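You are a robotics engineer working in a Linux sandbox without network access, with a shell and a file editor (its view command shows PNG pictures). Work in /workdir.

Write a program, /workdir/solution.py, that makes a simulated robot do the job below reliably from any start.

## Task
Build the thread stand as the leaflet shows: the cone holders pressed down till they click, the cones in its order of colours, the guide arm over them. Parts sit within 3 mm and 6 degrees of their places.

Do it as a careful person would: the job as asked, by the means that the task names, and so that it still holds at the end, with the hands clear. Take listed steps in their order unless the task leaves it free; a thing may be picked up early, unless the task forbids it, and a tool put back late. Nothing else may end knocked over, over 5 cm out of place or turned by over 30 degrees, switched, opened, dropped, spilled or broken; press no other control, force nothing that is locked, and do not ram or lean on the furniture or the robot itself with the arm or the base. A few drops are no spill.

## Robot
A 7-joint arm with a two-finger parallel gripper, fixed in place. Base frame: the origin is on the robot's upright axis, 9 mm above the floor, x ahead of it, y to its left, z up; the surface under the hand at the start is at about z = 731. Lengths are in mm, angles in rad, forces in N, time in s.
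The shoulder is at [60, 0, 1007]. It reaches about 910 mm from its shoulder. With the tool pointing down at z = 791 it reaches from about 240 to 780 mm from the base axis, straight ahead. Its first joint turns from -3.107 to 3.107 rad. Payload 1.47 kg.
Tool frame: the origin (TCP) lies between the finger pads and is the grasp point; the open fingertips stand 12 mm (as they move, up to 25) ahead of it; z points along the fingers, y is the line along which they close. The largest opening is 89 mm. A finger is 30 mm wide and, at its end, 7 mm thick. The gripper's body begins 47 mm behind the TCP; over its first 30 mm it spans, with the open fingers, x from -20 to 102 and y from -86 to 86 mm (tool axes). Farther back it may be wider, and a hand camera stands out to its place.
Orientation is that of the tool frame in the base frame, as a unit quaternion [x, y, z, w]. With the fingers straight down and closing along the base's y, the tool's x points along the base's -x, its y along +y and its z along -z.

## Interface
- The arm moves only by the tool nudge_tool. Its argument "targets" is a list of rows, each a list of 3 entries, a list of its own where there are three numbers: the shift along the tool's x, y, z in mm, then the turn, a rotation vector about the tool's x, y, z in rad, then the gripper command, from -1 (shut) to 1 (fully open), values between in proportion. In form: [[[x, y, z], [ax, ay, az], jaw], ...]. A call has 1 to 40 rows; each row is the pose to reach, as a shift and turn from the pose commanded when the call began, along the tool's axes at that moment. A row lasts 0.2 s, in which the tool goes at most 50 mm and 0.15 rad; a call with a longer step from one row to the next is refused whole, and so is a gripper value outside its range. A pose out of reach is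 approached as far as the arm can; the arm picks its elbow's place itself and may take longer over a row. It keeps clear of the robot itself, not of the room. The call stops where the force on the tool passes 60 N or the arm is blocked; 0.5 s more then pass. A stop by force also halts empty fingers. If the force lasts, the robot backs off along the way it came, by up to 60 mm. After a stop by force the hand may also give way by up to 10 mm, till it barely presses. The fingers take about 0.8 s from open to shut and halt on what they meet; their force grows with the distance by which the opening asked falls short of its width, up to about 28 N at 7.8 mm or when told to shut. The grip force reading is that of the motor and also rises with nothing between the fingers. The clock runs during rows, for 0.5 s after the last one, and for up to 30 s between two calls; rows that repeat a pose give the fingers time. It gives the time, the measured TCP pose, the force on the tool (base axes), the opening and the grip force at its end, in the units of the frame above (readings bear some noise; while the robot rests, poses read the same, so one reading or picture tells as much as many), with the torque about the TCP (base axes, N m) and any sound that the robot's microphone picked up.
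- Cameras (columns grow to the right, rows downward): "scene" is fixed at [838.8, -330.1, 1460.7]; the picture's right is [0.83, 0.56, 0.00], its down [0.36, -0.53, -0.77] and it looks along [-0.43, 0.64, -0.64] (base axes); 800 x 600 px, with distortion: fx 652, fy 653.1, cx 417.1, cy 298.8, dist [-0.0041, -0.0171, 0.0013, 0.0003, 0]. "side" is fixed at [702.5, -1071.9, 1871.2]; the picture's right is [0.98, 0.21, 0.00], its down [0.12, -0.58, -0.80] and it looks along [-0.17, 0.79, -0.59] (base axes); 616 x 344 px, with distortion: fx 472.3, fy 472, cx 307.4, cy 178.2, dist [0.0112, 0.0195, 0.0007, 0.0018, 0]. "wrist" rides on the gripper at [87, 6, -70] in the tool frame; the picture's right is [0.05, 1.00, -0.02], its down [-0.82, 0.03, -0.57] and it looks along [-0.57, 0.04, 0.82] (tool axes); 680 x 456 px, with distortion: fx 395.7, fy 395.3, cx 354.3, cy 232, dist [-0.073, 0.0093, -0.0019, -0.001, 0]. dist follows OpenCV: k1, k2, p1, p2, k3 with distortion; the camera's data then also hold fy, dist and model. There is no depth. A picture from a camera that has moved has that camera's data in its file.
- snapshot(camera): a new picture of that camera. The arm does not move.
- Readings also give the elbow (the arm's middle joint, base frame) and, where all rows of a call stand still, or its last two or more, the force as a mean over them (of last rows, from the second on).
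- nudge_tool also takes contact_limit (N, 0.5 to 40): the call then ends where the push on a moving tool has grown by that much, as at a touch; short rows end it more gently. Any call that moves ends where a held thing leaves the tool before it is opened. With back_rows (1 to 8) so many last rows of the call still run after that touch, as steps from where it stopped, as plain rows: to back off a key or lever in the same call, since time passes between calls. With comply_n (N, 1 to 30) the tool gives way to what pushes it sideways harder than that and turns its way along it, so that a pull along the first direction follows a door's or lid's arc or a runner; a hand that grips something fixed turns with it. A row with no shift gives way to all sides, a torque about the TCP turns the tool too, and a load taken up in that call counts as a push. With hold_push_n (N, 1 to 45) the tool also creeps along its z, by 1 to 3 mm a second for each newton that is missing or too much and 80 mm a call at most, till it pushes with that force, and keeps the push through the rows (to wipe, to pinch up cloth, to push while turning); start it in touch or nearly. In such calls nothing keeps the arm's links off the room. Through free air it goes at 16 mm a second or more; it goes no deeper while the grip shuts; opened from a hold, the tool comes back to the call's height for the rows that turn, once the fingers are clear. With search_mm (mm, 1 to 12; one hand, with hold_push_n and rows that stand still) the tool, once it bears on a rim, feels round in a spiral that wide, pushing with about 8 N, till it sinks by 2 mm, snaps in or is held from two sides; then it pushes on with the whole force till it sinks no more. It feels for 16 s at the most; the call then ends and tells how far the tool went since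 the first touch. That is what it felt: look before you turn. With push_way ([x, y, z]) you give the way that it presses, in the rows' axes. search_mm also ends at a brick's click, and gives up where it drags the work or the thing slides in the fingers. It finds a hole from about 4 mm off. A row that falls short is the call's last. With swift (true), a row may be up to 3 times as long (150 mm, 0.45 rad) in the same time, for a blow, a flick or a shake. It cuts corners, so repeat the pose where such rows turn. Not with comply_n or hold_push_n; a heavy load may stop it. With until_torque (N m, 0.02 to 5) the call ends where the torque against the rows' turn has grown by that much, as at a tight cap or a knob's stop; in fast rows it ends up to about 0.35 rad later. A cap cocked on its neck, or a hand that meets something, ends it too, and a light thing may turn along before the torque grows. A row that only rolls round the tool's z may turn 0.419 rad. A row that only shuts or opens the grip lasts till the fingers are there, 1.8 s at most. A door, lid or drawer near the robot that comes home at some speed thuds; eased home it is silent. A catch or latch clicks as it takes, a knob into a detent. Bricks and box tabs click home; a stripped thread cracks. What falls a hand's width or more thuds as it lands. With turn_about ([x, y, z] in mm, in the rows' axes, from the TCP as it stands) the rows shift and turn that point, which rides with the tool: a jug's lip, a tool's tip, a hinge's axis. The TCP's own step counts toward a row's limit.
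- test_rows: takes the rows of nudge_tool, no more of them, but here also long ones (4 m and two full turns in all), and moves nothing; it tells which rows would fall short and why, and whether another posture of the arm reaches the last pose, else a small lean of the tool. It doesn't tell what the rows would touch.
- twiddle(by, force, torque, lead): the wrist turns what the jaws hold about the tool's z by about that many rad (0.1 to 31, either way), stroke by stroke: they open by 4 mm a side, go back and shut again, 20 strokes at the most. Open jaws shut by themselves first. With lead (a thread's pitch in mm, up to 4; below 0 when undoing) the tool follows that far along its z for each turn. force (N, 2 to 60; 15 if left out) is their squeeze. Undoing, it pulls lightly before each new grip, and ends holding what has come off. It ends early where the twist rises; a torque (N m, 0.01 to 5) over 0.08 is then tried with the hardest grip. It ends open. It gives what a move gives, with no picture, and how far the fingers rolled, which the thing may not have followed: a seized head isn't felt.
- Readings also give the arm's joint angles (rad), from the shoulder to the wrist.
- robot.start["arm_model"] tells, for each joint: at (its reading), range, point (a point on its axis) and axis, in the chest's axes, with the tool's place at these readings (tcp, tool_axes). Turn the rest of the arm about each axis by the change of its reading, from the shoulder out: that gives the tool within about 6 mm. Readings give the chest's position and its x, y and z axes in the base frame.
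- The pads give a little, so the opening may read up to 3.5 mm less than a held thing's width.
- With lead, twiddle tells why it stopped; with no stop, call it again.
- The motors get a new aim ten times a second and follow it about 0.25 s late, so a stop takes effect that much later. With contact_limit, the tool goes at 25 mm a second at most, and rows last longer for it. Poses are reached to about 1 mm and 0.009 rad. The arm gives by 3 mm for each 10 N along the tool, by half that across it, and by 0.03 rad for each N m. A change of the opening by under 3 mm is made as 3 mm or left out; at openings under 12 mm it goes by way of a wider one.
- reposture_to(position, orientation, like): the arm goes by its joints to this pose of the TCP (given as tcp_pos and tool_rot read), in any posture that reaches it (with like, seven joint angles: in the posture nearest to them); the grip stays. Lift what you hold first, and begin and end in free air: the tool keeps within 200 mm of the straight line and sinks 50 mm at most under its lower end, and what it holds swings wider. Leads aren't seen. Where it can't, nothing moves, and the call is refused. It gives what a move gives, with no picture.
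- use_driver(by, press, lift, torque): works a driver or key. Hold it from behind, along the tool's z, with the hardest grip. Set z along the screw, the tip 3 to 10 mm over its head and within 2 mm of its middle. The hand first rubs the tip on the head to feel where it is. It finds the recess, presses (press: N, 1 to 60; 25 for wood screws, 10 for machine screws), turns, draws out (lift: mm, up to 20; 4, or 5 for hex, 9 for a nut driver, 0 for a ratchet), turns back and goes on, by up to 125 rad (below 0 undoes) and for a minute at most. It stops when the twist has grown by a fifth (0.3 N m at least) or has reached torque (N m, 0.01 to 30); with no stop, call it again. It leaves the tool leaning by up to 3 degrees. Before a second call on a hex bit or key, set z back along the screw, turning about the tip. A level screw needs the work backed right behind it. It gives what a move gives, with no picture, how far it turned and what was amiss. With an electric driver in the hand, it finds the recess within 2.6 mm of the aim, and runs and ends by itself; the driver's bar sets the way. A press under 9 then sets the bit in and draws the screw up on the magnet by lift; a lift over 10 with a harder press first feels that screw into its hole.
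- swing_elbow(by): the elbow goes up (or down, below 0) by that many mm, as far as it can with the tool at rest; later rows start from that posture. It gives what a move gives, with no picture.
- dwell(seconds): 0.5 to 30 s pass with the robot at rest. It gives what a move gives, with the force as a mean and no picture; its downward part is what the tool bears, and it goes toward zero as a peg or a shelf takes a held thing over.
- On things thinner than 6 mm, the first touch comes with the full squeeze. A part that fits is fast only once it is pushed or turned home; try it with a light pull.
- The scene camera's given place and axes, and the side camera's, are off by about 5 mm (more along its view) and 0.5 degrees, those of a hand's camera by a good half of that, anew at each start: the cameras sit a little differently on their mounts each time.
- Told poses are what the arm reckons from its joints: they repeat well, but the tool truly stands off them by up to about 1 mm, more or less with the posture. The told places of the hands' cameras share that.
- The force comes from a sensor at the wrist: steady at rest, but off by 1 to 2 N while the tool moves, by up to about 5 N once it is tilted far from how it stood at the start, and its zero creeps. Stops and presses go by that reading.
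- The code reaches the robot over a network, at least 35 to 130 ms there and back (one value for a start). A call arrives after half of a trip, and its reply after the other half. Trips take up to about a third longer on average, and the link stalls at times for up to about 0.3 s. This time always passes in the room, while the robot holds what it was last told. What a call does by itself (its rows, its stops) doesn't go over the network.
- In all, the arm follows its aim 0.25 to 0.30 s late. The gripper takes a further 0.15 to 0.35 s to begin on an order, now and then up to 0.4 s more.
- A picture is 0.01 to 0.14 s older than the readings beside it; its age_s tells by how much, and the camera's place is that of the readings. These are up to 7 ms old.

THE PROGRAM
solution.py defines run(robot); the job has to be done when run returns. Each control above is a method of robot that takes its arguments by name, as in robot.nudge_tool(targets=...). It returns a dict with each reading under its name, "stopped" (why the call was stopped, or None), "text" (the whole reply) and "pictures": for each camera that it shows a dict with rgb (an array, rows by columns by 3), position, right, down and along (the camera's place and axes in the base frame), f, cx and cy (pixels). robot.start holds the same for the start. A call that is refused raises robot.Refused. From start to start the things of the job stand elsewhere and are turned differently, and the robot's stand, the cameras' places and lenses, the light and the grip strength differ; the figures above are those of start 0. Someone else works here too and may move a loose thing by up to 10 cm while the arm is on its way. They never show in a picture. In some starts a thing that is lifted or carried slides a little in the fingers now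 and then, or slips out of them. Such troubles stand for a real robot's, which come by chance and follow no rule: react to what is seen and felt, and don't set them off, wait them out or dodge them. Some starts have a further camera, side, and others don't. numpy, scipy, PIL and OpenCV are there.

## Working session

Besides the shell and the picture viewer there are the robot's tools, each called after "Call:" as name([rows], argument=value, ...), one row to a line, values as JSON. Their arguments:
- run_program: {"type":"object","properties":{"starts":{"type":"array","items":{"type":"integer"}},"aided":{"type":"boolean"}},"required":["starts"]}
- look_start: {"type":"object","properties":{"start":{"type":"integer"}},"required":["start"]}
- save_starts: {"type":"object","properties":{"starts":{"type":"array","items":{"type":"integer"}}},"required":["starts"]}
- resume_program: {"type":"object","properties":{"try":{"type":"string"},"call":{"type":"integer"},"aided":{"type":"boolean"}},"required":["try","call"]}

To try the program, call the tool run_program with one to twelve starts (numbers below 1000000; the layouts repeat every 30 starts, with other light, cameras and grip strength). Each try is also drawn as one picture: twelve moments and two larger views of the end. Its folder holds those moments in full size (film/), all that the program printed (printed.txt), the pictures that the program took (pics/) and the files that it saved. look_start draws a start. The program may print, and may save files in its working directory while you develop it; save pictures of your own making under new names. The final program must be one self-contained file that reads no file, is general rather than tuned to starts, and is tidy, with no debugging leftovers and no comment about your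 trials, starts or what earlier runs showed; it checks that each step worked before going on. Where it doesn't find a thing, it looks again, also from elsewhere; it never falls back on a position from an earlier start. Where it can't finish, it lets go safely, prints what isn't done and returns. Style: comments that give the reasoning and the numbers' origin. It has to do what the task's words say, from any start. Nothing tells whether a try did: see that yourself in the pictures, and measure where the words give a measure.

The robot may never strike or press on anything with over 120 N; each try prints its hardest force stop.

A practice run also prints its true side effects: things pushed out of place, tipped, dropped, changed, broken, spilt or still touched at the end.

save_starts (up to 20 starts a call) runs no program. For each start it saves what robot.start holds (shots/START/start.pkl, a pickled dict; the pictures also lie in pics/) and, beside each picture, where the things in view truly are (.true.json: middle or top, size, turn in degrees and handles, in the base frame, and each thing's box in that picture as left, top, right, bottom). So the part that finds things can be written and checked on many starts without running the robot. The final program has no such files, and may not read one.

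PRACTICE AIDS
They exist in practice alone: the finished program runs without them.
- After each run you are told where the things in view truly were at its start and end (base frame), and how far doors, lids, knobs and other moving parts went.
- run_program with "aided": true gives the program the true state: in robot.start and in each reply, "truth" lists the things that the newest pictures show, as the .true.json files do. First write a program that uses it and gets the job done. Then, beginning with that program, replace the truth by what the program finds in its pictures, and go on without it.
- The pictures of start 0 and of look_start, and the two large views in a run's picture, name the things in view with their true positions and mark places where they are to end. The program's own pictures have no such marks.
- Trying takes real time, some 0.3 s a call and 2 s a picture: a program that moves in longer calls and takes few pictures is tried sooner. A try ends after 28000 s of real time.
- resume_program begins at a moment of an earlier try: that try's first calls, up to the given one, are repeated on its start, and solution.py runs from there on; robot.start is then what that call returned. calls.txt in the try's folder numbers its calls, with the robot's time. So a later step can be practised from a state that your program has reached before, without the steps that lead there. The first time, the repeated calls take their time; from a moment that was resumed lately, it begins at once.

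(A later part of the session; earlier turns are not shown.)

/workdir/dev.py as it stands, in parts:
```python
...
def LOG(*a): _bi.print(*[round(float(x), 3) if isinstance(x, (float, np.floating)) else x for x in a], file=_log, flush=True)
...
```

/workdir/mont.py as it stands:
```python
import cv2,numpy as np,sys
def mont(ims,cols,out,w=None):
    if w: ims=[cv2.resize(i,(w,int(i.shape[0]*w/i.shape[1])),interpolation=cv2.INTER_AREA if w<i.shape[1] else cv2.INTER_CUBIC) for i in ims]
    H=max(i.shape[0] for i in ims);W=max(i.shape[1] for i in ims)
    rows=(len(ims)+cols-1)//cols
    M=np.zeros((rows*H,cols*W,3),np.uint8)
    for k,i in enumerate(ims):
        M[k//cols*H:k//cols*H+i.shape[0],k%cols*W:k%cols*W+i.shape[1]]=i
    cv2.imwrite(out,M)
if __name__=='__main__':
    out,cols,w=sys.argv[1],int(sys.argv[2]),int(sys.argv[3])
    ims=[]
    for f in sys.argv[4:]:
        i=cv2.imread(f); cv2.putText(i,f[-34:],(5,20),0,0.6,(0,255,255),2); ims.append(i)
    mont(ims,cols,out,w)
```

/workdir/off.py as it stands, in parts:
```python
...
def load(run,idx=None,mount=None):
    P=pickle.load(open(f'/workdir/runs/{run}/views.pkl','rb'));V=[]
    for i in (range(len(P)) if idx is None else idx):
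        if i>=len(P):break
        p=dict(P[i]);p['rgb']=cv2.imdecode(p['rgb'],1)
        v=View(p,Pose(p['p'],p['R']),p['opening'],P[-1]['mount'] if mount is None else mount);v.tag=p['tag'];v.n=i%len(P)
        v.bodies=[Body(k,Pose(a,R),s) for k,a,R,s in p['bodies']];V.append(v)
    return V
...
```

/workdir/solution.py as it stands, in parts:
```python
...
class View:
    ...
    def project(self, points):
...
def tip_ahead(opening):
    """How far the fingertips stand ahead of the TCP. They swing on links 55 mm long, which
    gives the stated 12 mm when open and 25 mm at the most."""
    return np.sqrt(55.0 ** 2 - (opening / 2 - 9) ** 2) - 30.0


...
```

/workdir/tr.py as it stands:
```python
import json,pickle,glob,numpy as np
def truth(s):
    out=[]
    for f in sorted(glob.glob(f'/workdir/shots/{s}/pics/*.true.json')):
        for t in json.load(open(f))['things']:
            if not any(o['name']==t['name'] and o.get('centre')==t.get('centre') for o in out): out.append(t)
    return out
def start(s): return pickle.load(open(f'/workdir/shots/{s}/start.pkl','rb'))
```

```bash
cd /workdir && grep -n "STOCK\|^BASE" runs/007_start0/log.txt | head -9; awk '/===== dish -1/,/===== dish 0/' runs/007_start0/log.txt | cut -c1-220;  awk '/===== cushion 0/,0' runs/007_start0/log.txt | cut -c1-220
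```

```text
28:BASE [449.01 361.6  731.32] 0.986 [0.8666288359375337, 0.8323878063822523, 0.8471150498464052, 0.8217946983906138] ['gold', 'rust', 'navy']
29:STOCK gold [(0.92, [614.0, -1.0])]
30:STOCK rust [(0.9, [645.0, 98.0])]
31:STOCK guide [(0.83, [349.0, 638.0])]
32:STOCK rest [(0.97, [638.0, 261.0]), (0.47, [163.0, 707.0]), (0.47, [467.0, 539.0])]
33:STOCK navy [(0.59, [506.0, 119.0])]
34:STOCK cushion [(0.94, [257.0, 340.0]), (0.93, [112.0, 600.0]), (0.9, [202.0, 502.0])]
35:STOCK dish [(0.99, [474.0, 524.0]), (0.97, [59.0, 491.0]), (0.97, [157.0, 697.0])]
36:STOCK holder [(0.94, [748.0, 111.0]), (0.91, [588.0, 165.0]), (0.9, [306.0, 266.0])]
===== dish -1
TRAVEL 135.0 60.0
    42.7 travel<pick [ 59.3 491.6 878. ] F [-0.3  0.2  0.1] op 88.7 0.0 q3 -0.0 
  VIEW 10 pick
SIGHT dish [ 56.13 492.24 731.32] [-2.86  1.31  0.  ] yaw 0.0 sup 0.893 col 0.981
GRASP dish [492.15   1.58 754.3    0.     0.    -0.  ]
TRAVEL 135.0 60.0
    45.1 travel<pick [ 55.3 493.  769.6] F [-0.1  0.  -0.2] op 74.8 0.0 q3 -0.0 
    45.9 settle<pick [ 56.1 491.5 772.5] F [-0.2  0.3 -0.1] op 74.8 0.0 q3 -0.0 
    46.8 settle<pick [ 55.9 492.9 774.3] F [-0.2  0.3  0. ] op 74.8 0.2 q3 -0.0 
    47.7 settle<pick [ 56.6 491.2 773.1] F [ 0.  -0.1 -0.2] op 74.8 0.1 q3 -0.0 
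    49.2 lower<pick [ 55.6 492.9 754.7] F [-0.1  0.  -0.2] op 74.8 0.1 q3 -0.0 
    50.0 settle<pick [ 56.4 492.1 754.6] F [-0.2  0.  -0.1] op 74.8 0.2 q3 -0.0 
    50.9 settle<pick [ 56.3 492.2 754.7] F [-0.2  0.1 -0.3] op 74.8 0.1 q3 -0.0 
    51.7 settle<pick [ 55.7 492.7 753.4] F [-0.2  0.3 -0.1] op 74.8 0.1 q3 -0.0 
  VIEW 11 pick
SIGHT dish [ 56.25 492.09 731.32] [ 0.13 -0.15  0.  ] yaw 0.0 sup 0.812 col 0.972
SIZED [0.   0.04 0.  ] 0.996
    54.0 grip<pick [ 56.1 492.1 754.2] F [-0.3  0.5 -0.1] op 56.4 27.8 q3 -0.0 {'mean force': [-0.27, 0.29, 0.03]}
GRIP 56.604 56.4
TRAVEL 135.0 45.854
    57.3 travel<place [370.8 396.2 867.3] F [-0.4  0.3 -0.2] op 56.4 28.1 q3 -0.3 
  VIEW 12 place
HELD [-1.15  0.21 22.96] [-0.45  0.21  0.88] [ 0.05 -0.1  -0.  ] 0.799
BASE [0.34 0.34 0.  ] -0.077 0.768
    58.5 settle<place [371.3 397.8 847.5] F [-0.5  0.1 -0.1] op 56.4 27.1 q3 -0.3 
SEAT z 765.721 mouth 843.527
    60.7 lower<place [371.8 398.1 835.4] F [-0.4  0.3  0. ] op 56.4 27.1 q3 -0.3 
    63.6 lower<place [371.6 397.9 783. ] F [-0.1  0.3 -0.2] op 56.4 27.8 q3 -0.3 
    64.8 lower<place [371.2 397.7 779. ] F [-0.2  0.  -0.3] op 56.4 27.8 q3 -0.3 
OVER SEAT [-0.25  0.05 13.28]
    66.5 grip<place [371.3 397.6 778.9] F [-0.2  0.3 -0.1] op 66.5 0.1 q3 -0.3 {'mean force': [-0.24, 0.14, -0.22]}
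    67.9 place [371.3 397.  886.2] F [-0.2 -0.2 -0.8] op 66.5 0.0 q3 -0.3 
  VIEW 13 place
PLACED dish [-0.21  0.43  2.24] 0.924
===== dish 0
===== cushion 0
TRAVEL 135.0 60.0
    162.7 travel<pick [202.1 501.3 886.2] F [-0.3 -0.1 -0.4] op 88.4 0.1 q3 -0.2 
  VIEW 26 pick
SIGHT cushion [199.19 503.11 731.32] [-2.45  1.43  0.  ] yaw 0.0 sup 0.907 col 0.999
GRASP cushion [521.88   1.3  755.55   0.     0.     0.  ]
TRAVEL 135.0 60.0
    164.4 travel<pick [198.7 503.  768. ] F [-0.6  0.  -0.3] op 66.8 0.1 q3 -0.2 
    165.3 settle<pick [199.3 503.4 775.6] F [-0.4  0.3 -0.4] op 66.8 0.1 q3 -0.2 
    166.1 settle<pick [199.2 503.3 774.2] F [-0.4  0.  -0.2] op 66.5 0.1 q3 -0.2 
    167.0 settle<pick [199.2 503.3 775.5] F [-0.7  0.3 -0.2] op 66.5 0.0 q3 -0.2 
    168.4 lower<pick [198.8 502.9 755.6] F [-0.5  0.1 -0.1] op 66.5 0.1 q3 -0.1 
    169.3 settle<pick [199.6 503.6 756.2] F [-0.4  0.  -0.2] op 66.8 0.0 q3 -0.1 
    170.2 settle<pick [198.9 502.9 754.9] F [-0.5  0.3 -0.5] op 66.5 0.1 q3 -0.1 
    171.0 settle<pick [198.8 503.2 755.9] F [-0.5  0.2 -0.1] op 66.5 0.1 q3 -0.1 
  VIEW 27 pick
SIGHT cushion [199.49 502.44 731.32] [ 0.3  -0.67  0.  ] yaw 0.0 sup 0.851 col 0.996
SIZED [0.03 0.07 0.  ] 0.995
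    172.7 grip<pick [198.9 503.1 756. ] F [-0.7 -0.1  0.5] op 46.1 3.2 q3 -0.1 {'mean force': [-0.6, 0.05, 0.18]}
GRIP 49.109 46.1
TRAVEL 135.0 45.854
    175.9 travel<place [449.4 360.3 869.4] F [-0.5  0.2 -0.2] op 46.1 3.3 q3 -0.4 
  VIEW 28 place
HELD [-2.2  -0.1  26.95] [-1.81 -0.1   2.36] [-0.02 -1.07 -0.  ] 0.687
BASE [-0.27 -0.07  0.  ] 0.202 0.825
    177.1 settle<place [449.9 363.4 852.1] F [-0.6  0.  -0.2] op 46.1 2.6 q3 -0.4 
    177.9 settle<place [449.7 363.1 850.6] F [-0.4  0.2 -0.4] op 46.1 2.4 q3 -0.4 
    178.8 settle<place [450.1 364.5 852.3] F [-0.5  0.1 -0.5] op 46.1 2.8 q3 -0.4 
SEAT z 773.286 mouth 847.542
    181.2 lower<place [449.1 362.9 838.5] F [-0.5  0.4 -0.4] op 46.1 2.9 q3 -0.4 
    184.1 lower<place [450.2 363.  788.1] F [-0.6  0.3 -0.1] op 45.6 2.1 q3 -0.4 
    185.5 lower<place [449.8 364.  782.6] F [-0.5  0.4 -0.3] op 45.6 2.3 q3 -0.3 
OVER SEAT [0.01 0.64 9.31]
    187.0 grip<place [449.7 364.  782.6] F [-0.5  0.4 -0.4] op 58.5 0.1 q3 -0.3 {'mean force': [-0.41, 0.24, -0.29]}
    188.2 place [449.5 363.4 887. ] F [-0.7  0.3 -0.7] op 58.5 0.0 q3 -0.4 
  VIEW 29 place
PLACED cushion [0.08 0.13 2.63] 0.788
===== cushion 1
TRAVEL 135.0 46.068
    190.7 travel<pick [257.  341.2 887.7] F [-0.3  0.4 -0.3] op 88.4 0.0 q3 -0.2 
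  VIEW 30 pick
SIGHT cushion [255.72 341.79 731.32] [-1.68  1.33  0.  ] yaw 0.0 sup 0.881 col 0.998
GRASP cushion [393.73   1.05 755.55   0.     0.    -0.26]
TRAVEL 135.0 60.0
    192.5 travel<pick [257.4 340.6 768.3] F [-0.2  0.4 -0.6] op 67.7 0.1 q3 -0.3 
    193.3 settle<pick [254.9 342.9 774.3] F [-0.3  0.2 -0.4] op 67.7 0.2 q3 -0.3 
    194.2 settle<pick [255.4 342.2 775.1] F [-0.7  0.2 -0.2] op 67.7 0.1 q3 -0.3 
    195.1 settle<pick [256.2 341.  774.3] F [-0.7  0.2 -0.2] op 67.7 0.0 q3 -0.3 
    196.5 lower<pick [255.3 341.6 756.2] F [-0.5  0.3  0.1] op 67.7 0.1 q3 -0.3 
    197.4 settle<pick [255.3 342.2 755.3] F [-0.6  0.  -0.2] op 67.7 0.0 q3 -0.3 
    198.2 settle<pick [256.1 341.4 755.3] F [-0.3  0.  -0.2] op 67.7 0.0 q3 -0.3 
    199.1 settle<pick [255.9 342.4 755.5] F [-0.5  0.3 -0.3] op 67.7 0.0 q3 -0.3 
  VIEW 31 pick
SIGHT cushion [255.27 341.17 731.32] [-0.45 -0.62  0.  ] yaw 0.0 sup 0.871 col 0.998
SIZED [0.   0.03 0.  ] 0.997
    201.3 grip<pick [255.7 342.4 755.7] F [-0.5  0.5 -0.1] op 45.2 10.5 q3 -0.3 {'mean force': [-0.44, 0.32, 0.0]}
GRIP 49.109 45.2
TRAVEL 135.0 45.852
    202.4 travel<place [255.8 341.9 846.9] F [-0.8 -0.2 -0.3] op 45.2 0.0 q3 -0.3 {'stopped': 'stopped in row 3: the held thing left the tool; the commanded pose is now the measured one', 'stopped in row 3': 'the held th
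real 161.961 cpu 11.439
```

```bash
cd /workdir && python3 off.py 007_start0 "[10,11,12,13,27,28]" 3 620; grep "HELD\|PLACED\|^BASE\|GRIP\|grip<pick" runs/007_start0/log.txt | cut -c1-130; tail -2 runs/007_start0/log.txt
```

```text
BASE [449.01 361.6  731.32] 0.986 [0.8666288359375337, 0.8323878063822523, 0.8471150498464052, 0.8217946983906138] ['gold', 'rust'
    54.0 grip<pick [ 56.1 492.1 754.2] F [-0.3  0.5 -0.1] op 56.4 27.8 q3 -0.0 {'mean force': [-0.27, 0.29, 0.03]}
GRIP 56.604 56.4
HELD [-1.15  0.21 22.96] [-0.45  0.21  0.88] [ 0.05 -0.1  -0.  ] 0.799
BASE [0.34 0.34 0.  ] -0.077 0.768
PLACED dish [-0.21  0.43  2.24] 0.924
    83.4 grip<pick [157.3 696.7 754.8] F [-0.3  0.2 -0.3] op 56.4 27.4 q3 -0.1 {'mean force': [-0.29, 0.19, -0.31]}
GRIP 56.604 56.4
HELD [-0.61  0.3  23.41] [-0.03  0.3  -0.17] [-0.08 -0.06 -0.  ] 0.746
BASE [-0.34 -0.48  0.  ] 0.12 0.8
PLACED dish [0.27 0.05 2.31] 0.9
    118.4 grip<pick [472.7 530.5 754.6] F [-0.4  0.4  0.1] op 55.9 27.5 q3 -0.2 {'mean force': [-0.33, 0.2, -0.02]}
GRIP 56.604 55.9
HELD [-4.04  0.2  23.29] [-0.92  0.2  -0.18] [-0.05 -0.03 -0.  ] 0.787
BASE [ 0.15 -0.04  0.  ] 0.023 0.759
PLACED dish [-0.07 -0.17  1.72] 0.927
    147.6 grip<pick [109.1 603.2 755.5] F [-0.8  0.1  0.3] op 45.6 1.6 q3 -0.1 {'mean force': [-0.61, 0.17, 0.02]}
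GRIP 49.109 45.6
HELD [-1.73  0.28 26.02] [-1.57  0.28  1.94] [ 0.03 -0.72  0.  ] 0.784
BASE [0.19 0.36 0.  ] -0.237 0.785
PLACED cushion [ 0.24 -0.01  3.54] 0.896
    172.7 grip<pick [198.9 503.1 756. ] F [-0.7 -0.1  0.5] op 46.1 3.2 q3 -0.1 {'mean force': [-0.6, 0.05, 0.18]}
GRIP 49.109 46.1
HELD [-2.2  -0.1  26.95] [-1.81 -0.1   2.36] [-0.02 -1.07 -0.  ] 0.687
BASE [-0.27 -0.07  0.  ] 0.202 0.825
PLACED cushion [0.08 0.13 2.63] 0.788
    201.3 grip<pick [255.7 342.4 755.7] F [-0.5  0.5 -0.1] op 45.2 10.5 q3 -0.3 {'mean force': [-0.44, 0.32, 0.0]}
GRIP 49.109 45.2
    202.4 travel<place [255.8 341.9 846.9] F [-0.8 -0.2 -0.3] op 45.2 0.0 q3 -0.3 {'stopped': 'stopped in row 3: the held thing left the tool; the commanded pose is now the measured one', 'stopped in row 3': 'the held thing left the tool; the commanded pose is now the measured one'}
real 161.961 cpu 11.439
```

View /workdir/v/a.png

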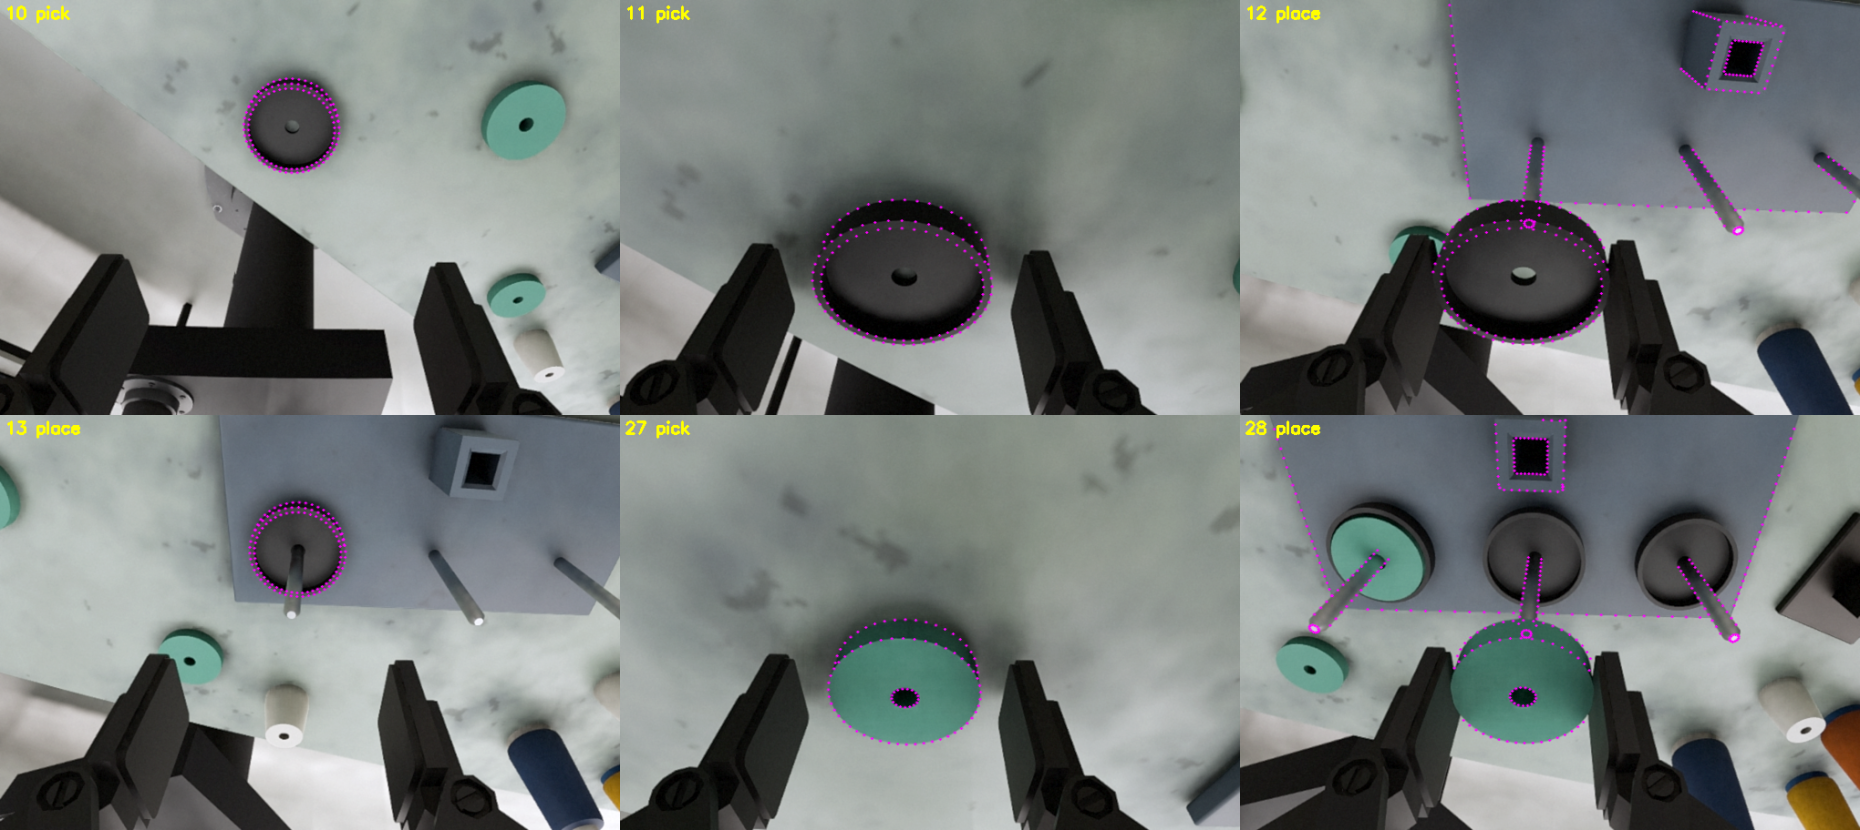

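```bash
cd /workdir && tail -4 runs/007_start0/calls.txt; python3 - <<'E'
from off import *
v=load('007_start0',[11])[0]
im=cv2.resize((255*(v.rgb[240:,:,::-1]/255.)**0.5).astype(np.uint8),None,fx=2,fy=2,interpolation=cv2.INTER_CUBIC)
h=v.opening/2
for s in (-1,1):
  for x in range(-15,16,5):
    for z in (0,5,10,20):
        q=(v.project(v.tool([x,s*h,tip_ahead(v.opening)-z]))+.5-[0,240])*2
        cv2.circle(im,tuple(int(a) for a in q),2,(0,255,255) if z==0 else (255,0,255),-1)
cv2.imwrite('v/a.png',im)
E
cat > e2.py <<'E'
def run(robot):
    L=lambda t,r: LOG(t,r['time_s'],r['tcp_pos'],r['tool_rot'],r['ft_force'],r['opening'],r['grasp_force'],r['stopped'])
    N=lambda rows,**k: robot.nudge_tool(targets=rows,**k)
    Z=[0,0,0]
    for w in (46,43,40,36,30,0):
        j=2*w/89-1
        L(w,N([[Z,Z,j]]*2)); L('dwell',robot.dwell(seconds=1))
        if w in (43,36,0): robot.snapshot(camera='wrist')
    L('open',N([[Z,Z,0.5]]*2)); robot.snapshot(camera='wrist')
    L('up',N([[[0,0,-40],Z,0.5]]))
    for i in range(4): L('zero',N([[Z,Z,0.5]]))
    for i in range(6): L('0.05',N([[[0.05,0,0],Z,0.5]]))
    for i in range(6): L('0.5',N([[[0.5*(-1)**i,0,0],Z,0.5]]))
    for i in range(4): L('0.5 x4',N([[[0.5*(-1)**i,0,0],Z,0.5]]*4))
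E
cat src/[0-5]*.py e2.py dev.py > solution.py
```

```text
142 199.1 s nudge_tool
143 199.1 s snapshot
144 201.3 s nudge_tool
145 202.4 s nudge_tool
```

View /workdir/v/a.png

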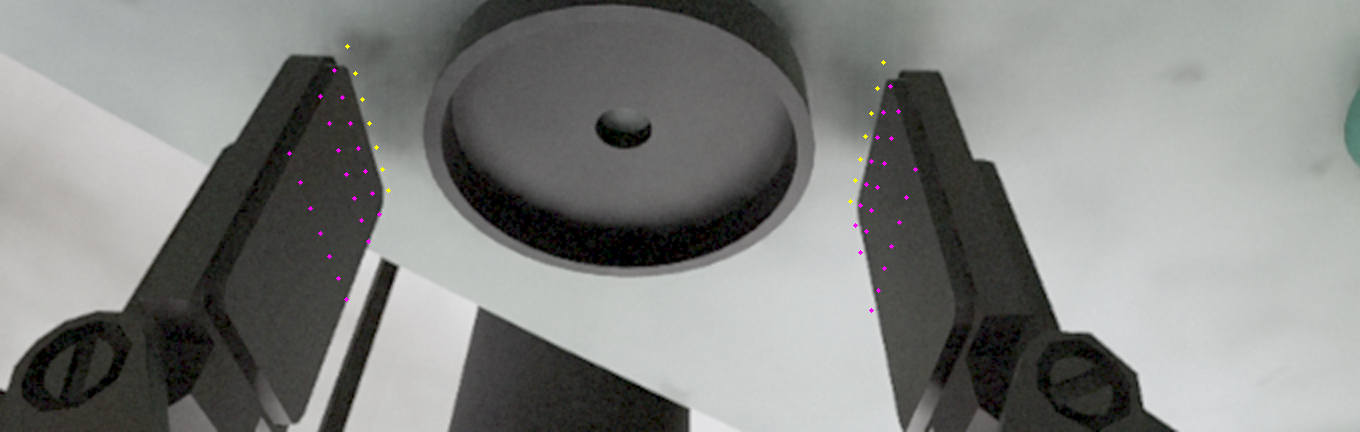

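Call:
resume_program(try="007_start0", call=143)

```text
start 0: the program ran to its end; ended at 240 s after 38 calls; force stops 0; side effects: none; picture: runs/008_start0/film.png
truly, at the start (base frame, mm): spool dish middle [473.0, 527.0, 736.0], turned -144.0 degrees; spool cushion middle [199.0, 503.0, 736.0], turned 98.0 degrees; gold topstitch cone middle [612.0, 0.0, 782.0], turned -6.0 degrees; spool dish middle [56.0, 492.0, 736.0], turned 73.0 degrees; spool cushion middle [255.0, 342.0, 736.0], turned 5.0 degrees; rust topstitch cone middle [643.0, 99.0, 782.0], turned 33.0 degrees; spool dish middle [157.0, 696.0, 736.0], turned 38.0 degrees; spool cushion middle [108.0, 604.0, 736.0], turned -18.0 degrees; navy topstitch cone middle [506.0, 121.0, 782.0], turned -57.0 degrees; square mast middle [636.0, 260.0, 857.0], turned 145.0 degrees; thread guide arm middle [343.0, 610.0, 746.0], turned -9.0 degrees; cone holder middle [748.0, 114.0, 751.0], turned 134.0 degrees; cone holder middle [304.0, 267.0, 751.0], turned 125.0 degrees; cone holder middle [586.0, 167.0, 751.0], turned -73.0 degrees; thread stand base middle [457.0, 381.0, 775.0], turned -24.0 degrees
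truly, at the end (base frame, mm): spool dish middle [527.0, 327.0, 749.0], turned 162.0 degrees; spool cushion middle [449.0, 362.0, 753.0], turned 83.0 degrees; gold topstitch cone middle [612.0, 0.0, 782.0], turned -6.0 degrees; spool dish middle [371.0, 397.0, 749.0], turned 50.0 degrees; spool cushion middle [255.0, 342.0, 736.0], turned 4.0 degrees; rust topstitch cone middle [643.0, 99.0, 782.0], turned 33.0 degrees; spool dish middle [448.0, 362.0, 749.0], turned -1.0 degrees; spool cushion middle [371.0, 397.0, 753.0], turned -43.0 degrees; navy topstitch cone middle [506.0, 121.0, 782.0], turned -57.0 degrees; square mast middle [636.0, 260.0, 857.0], turned 145.0 degrees; thread guide arm middle [343.0, 610.0, 746.0], turned -9.0 degrees; cone holder middle [748.0, 114.0, 751.0], turned 134.0 degrees; cone holder middle [304.0, 267.0, 751.0], turned 125.0 degrees; cone holder middle [586.0, 167.0, 751.0], turned -73.0 degrees; thread stand base middle [457.0, 381.0, 775.0], turned -24.0 degrees; mast rest middle [636.0, 260.0, 748.0], turned -44.0 degrees
```

```bash
cd /workdir && d=$(ls -d runs/* | tail -1); cat $d/log.txt; ls $d/pics; python3 mont.py v/b.png 2 680 $(ls $d/pics/*wrist.png | tail -4)
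```

```text
46 200.6 [255.6, 342.4, 755.6] [0.792, 0.611, 0.002, 0.003] [-0.6, 0.3, 0.0] 46.4 1.8 None
dwell 202.2 [255.6, 342.4, 755.6] [0.792, 0.611, 0.002, 0.003] [-0.5, 0.6, 0.2] 46.4 2.0 None
43 203.7 [255.6, 342.5, 755.9] [0.792, 0.611, 0.002, 0.003] [-0.8, 0.3, 0.9] 44.0 5.3 None
dwell 205.2 [255.6, 342.5, 755.9] [0.792, 0.611, 0.002, 0.003] [-0.7, 0.4, 0.8] 44.0 4.7 None
40 206.6 [255.8, 342.4, 756.0] [0.792, 0.611, 0.002, 0.003] [-0.4, 0.1, 0.8] 42.0 7.5 None
dwell 208.1 [255.8, 342.4, 756.0] [0.792, 0.611, 0.002, 0.003] [-0.8, 0.0, 0.6] 42.0 7.9 None
36 210.0 [255.9, 342.6, 756.3] [0.792, 0.611, 0.002, 0.003] [-0.8, 0.0, 2.4] 39.6 13.1 None
dwell 211.6 [256.0, 342.7, 756.3] [0.792, 0.61, 0.002, 0.003] [-0.7, 0.1, 2.6] 39.6 12.5 None
30 213.1 [256.0, 342.9, 756.7] [0.792, 0.61, -0.002, 0.004] [-0.7, -0.6, 3.2] 36.7 20.0 None
dwell 214.7 [256.0, 343.0, 756.7] [0.792, 0.61, -0.002, 0.004] [-0.7, -0.4, 3.1] 36.7 19.6 None
0 216.3 [255.9, 342.4, 756.8] [0.792, 0.611, -0.002, 0.003] [-0.4, 0.0, 3.2] 35.5 24.7 None
dwell 217.9 [255.9, 342.4, 756.8] [0.792, 0.61, -0.002, 0.004] [-0.4, 0.4, 3.2] 35.5 24.9 None
open 219.4 [256.0, 342.6, 755.8] [0.792, 0.61, -0.002, 0.003] [-0.5, 0.2, 0.3] 66.8 0.0 None
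up 220.4 [256.0, 342.5, 796.3] [0.792, 0.61, 0.0, 0.004] [-0.4, 0.0, -0.1] 66.8 0.0 None
zero 221.2 [255.8, 342.0, 795.9] [0.792, 0.61, -0.002, 0.004] [-0.6, 0.0, -0.2] 66.8 0.0 None
zero 222.1 [255.8, 342.1, 795.9] [0.792, 0.61, -0.002, 0.003] [-0.6, 0.0, -0.2] 66.8 0.1 None
zero 222.9 [255.8, 342.1, 795.9] [0.792, 0.61, -0.002, 0.003] [-0.5, -0.3, -0.1] 66.8 0.0 None
zero 223.8 [255.8, 342.1, 796.0] [0.792, 0.61, -0.002, 0.003] [-0.6, 0.0, -0.3] 66.8 0.0 None
0.05 224.6 [255.8, 342.1, 796.0] [0.792, 0.61, -0.002, 0.003] [-0.7, 0.0, -0.1] 66.8 0.1 None
0.05 225.5 [255.8, 342.1, 795.9] [0.792, 0.61, -0.002, 0.003] [-0.5, 0.1, -0.3] 66.8 0.1 None
0.05 226.3 [255.8, 342.1, 795.9] [0.792, 0.61, -0.002, 0.003] [-0.4, 0.0, -0.1] 66.8 0.1 None
0.05 227.2 [255.8, 342.1, 795.9] [0.792, 0.61, -0.002, 0.003] [-0.6, -0.1, -0.1] 66.8 0.0 None
0.05 228.1 [255.8, 342.1, 795.9] [0.792, 0.61, -0.002, 0.003] [-0.5, 0.0, -0.2] 66.8 0.0 None
0.05 228.9 [255.3, 343.1, 795.8] [0.792, 0.61, -0.002, 0.003] [-0.6, 0.0, -0.2] 66.8 0.0 None
0.5 229.8 [256.1, 343.2, 795.6] [0.792, 0.61, -0.002, 0.004] [-0.7, 0.1, -0.2] 66.8 0.1 None
0.5 230.6 [256.1, 343.3, 795.6] [0.792, 0.61, -0.002, 0.003] [-0.6, 0.0, -0.4] 66.8 0.1 None
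0.5 231.5 [256.1, 343.3, 795.6] [0.792, 0.61, -0.002, 0.003] [-0.9, 0.0, -0.1] 66.8 0.0 None
0.5 232.3 [256.1, 343.3, 795.6] [0.792, 0.61, -0.002, 0.003] [-0.6, -0.1, -0.2] 66.8 0.0 None
0.5 233.2 [256.1, 343.3, 795.6] [0.792, 0.61, -0.002, 0.003] [-0.8, 0.0, -0.4] 66.8 0.0 None
0.5 234.0 [256.1, 343.3, 795.6] [0.792, 0.61, -0.002, 0.003] [-0.7, 0.1, -0.4] 66.8 0.1 None
0.5 x4 235.5 [256.1, 343.3, 795.6] [0.792, 0.61, -0.002, 0.003] [-0.5, 0.1, -0.3] 66.8 0.1 None
0.5 x4 236.9 [256.1, 343.3, 795.6] [0.792, 0.61, -0.002, 0.003] [-0.6, 0.1, -0.2] 66.8 0.0 None
0.5 x4 238.4 [256.1, 343.3, 795.6] [0.792, 0.61, -0.002, 0.003] [-0.8, 0.2, -0.3] 66.8 0.1 None
0.5 x4 239.8 [256.1, 343.3, 795.6] [0.792, 0.61, -0.002, 0.003] [-0.7, -0.1, 0.0] 66.8 0.1 None
real 34.736 cpu 0.462
172_wrist.json
172_wrist.png
177_wrist.json
177_wrist.png
183_wrist.json
183_wrist.png
188_wrist.json
188_wrist.png
191_wrist.json
191_wrist.png
```

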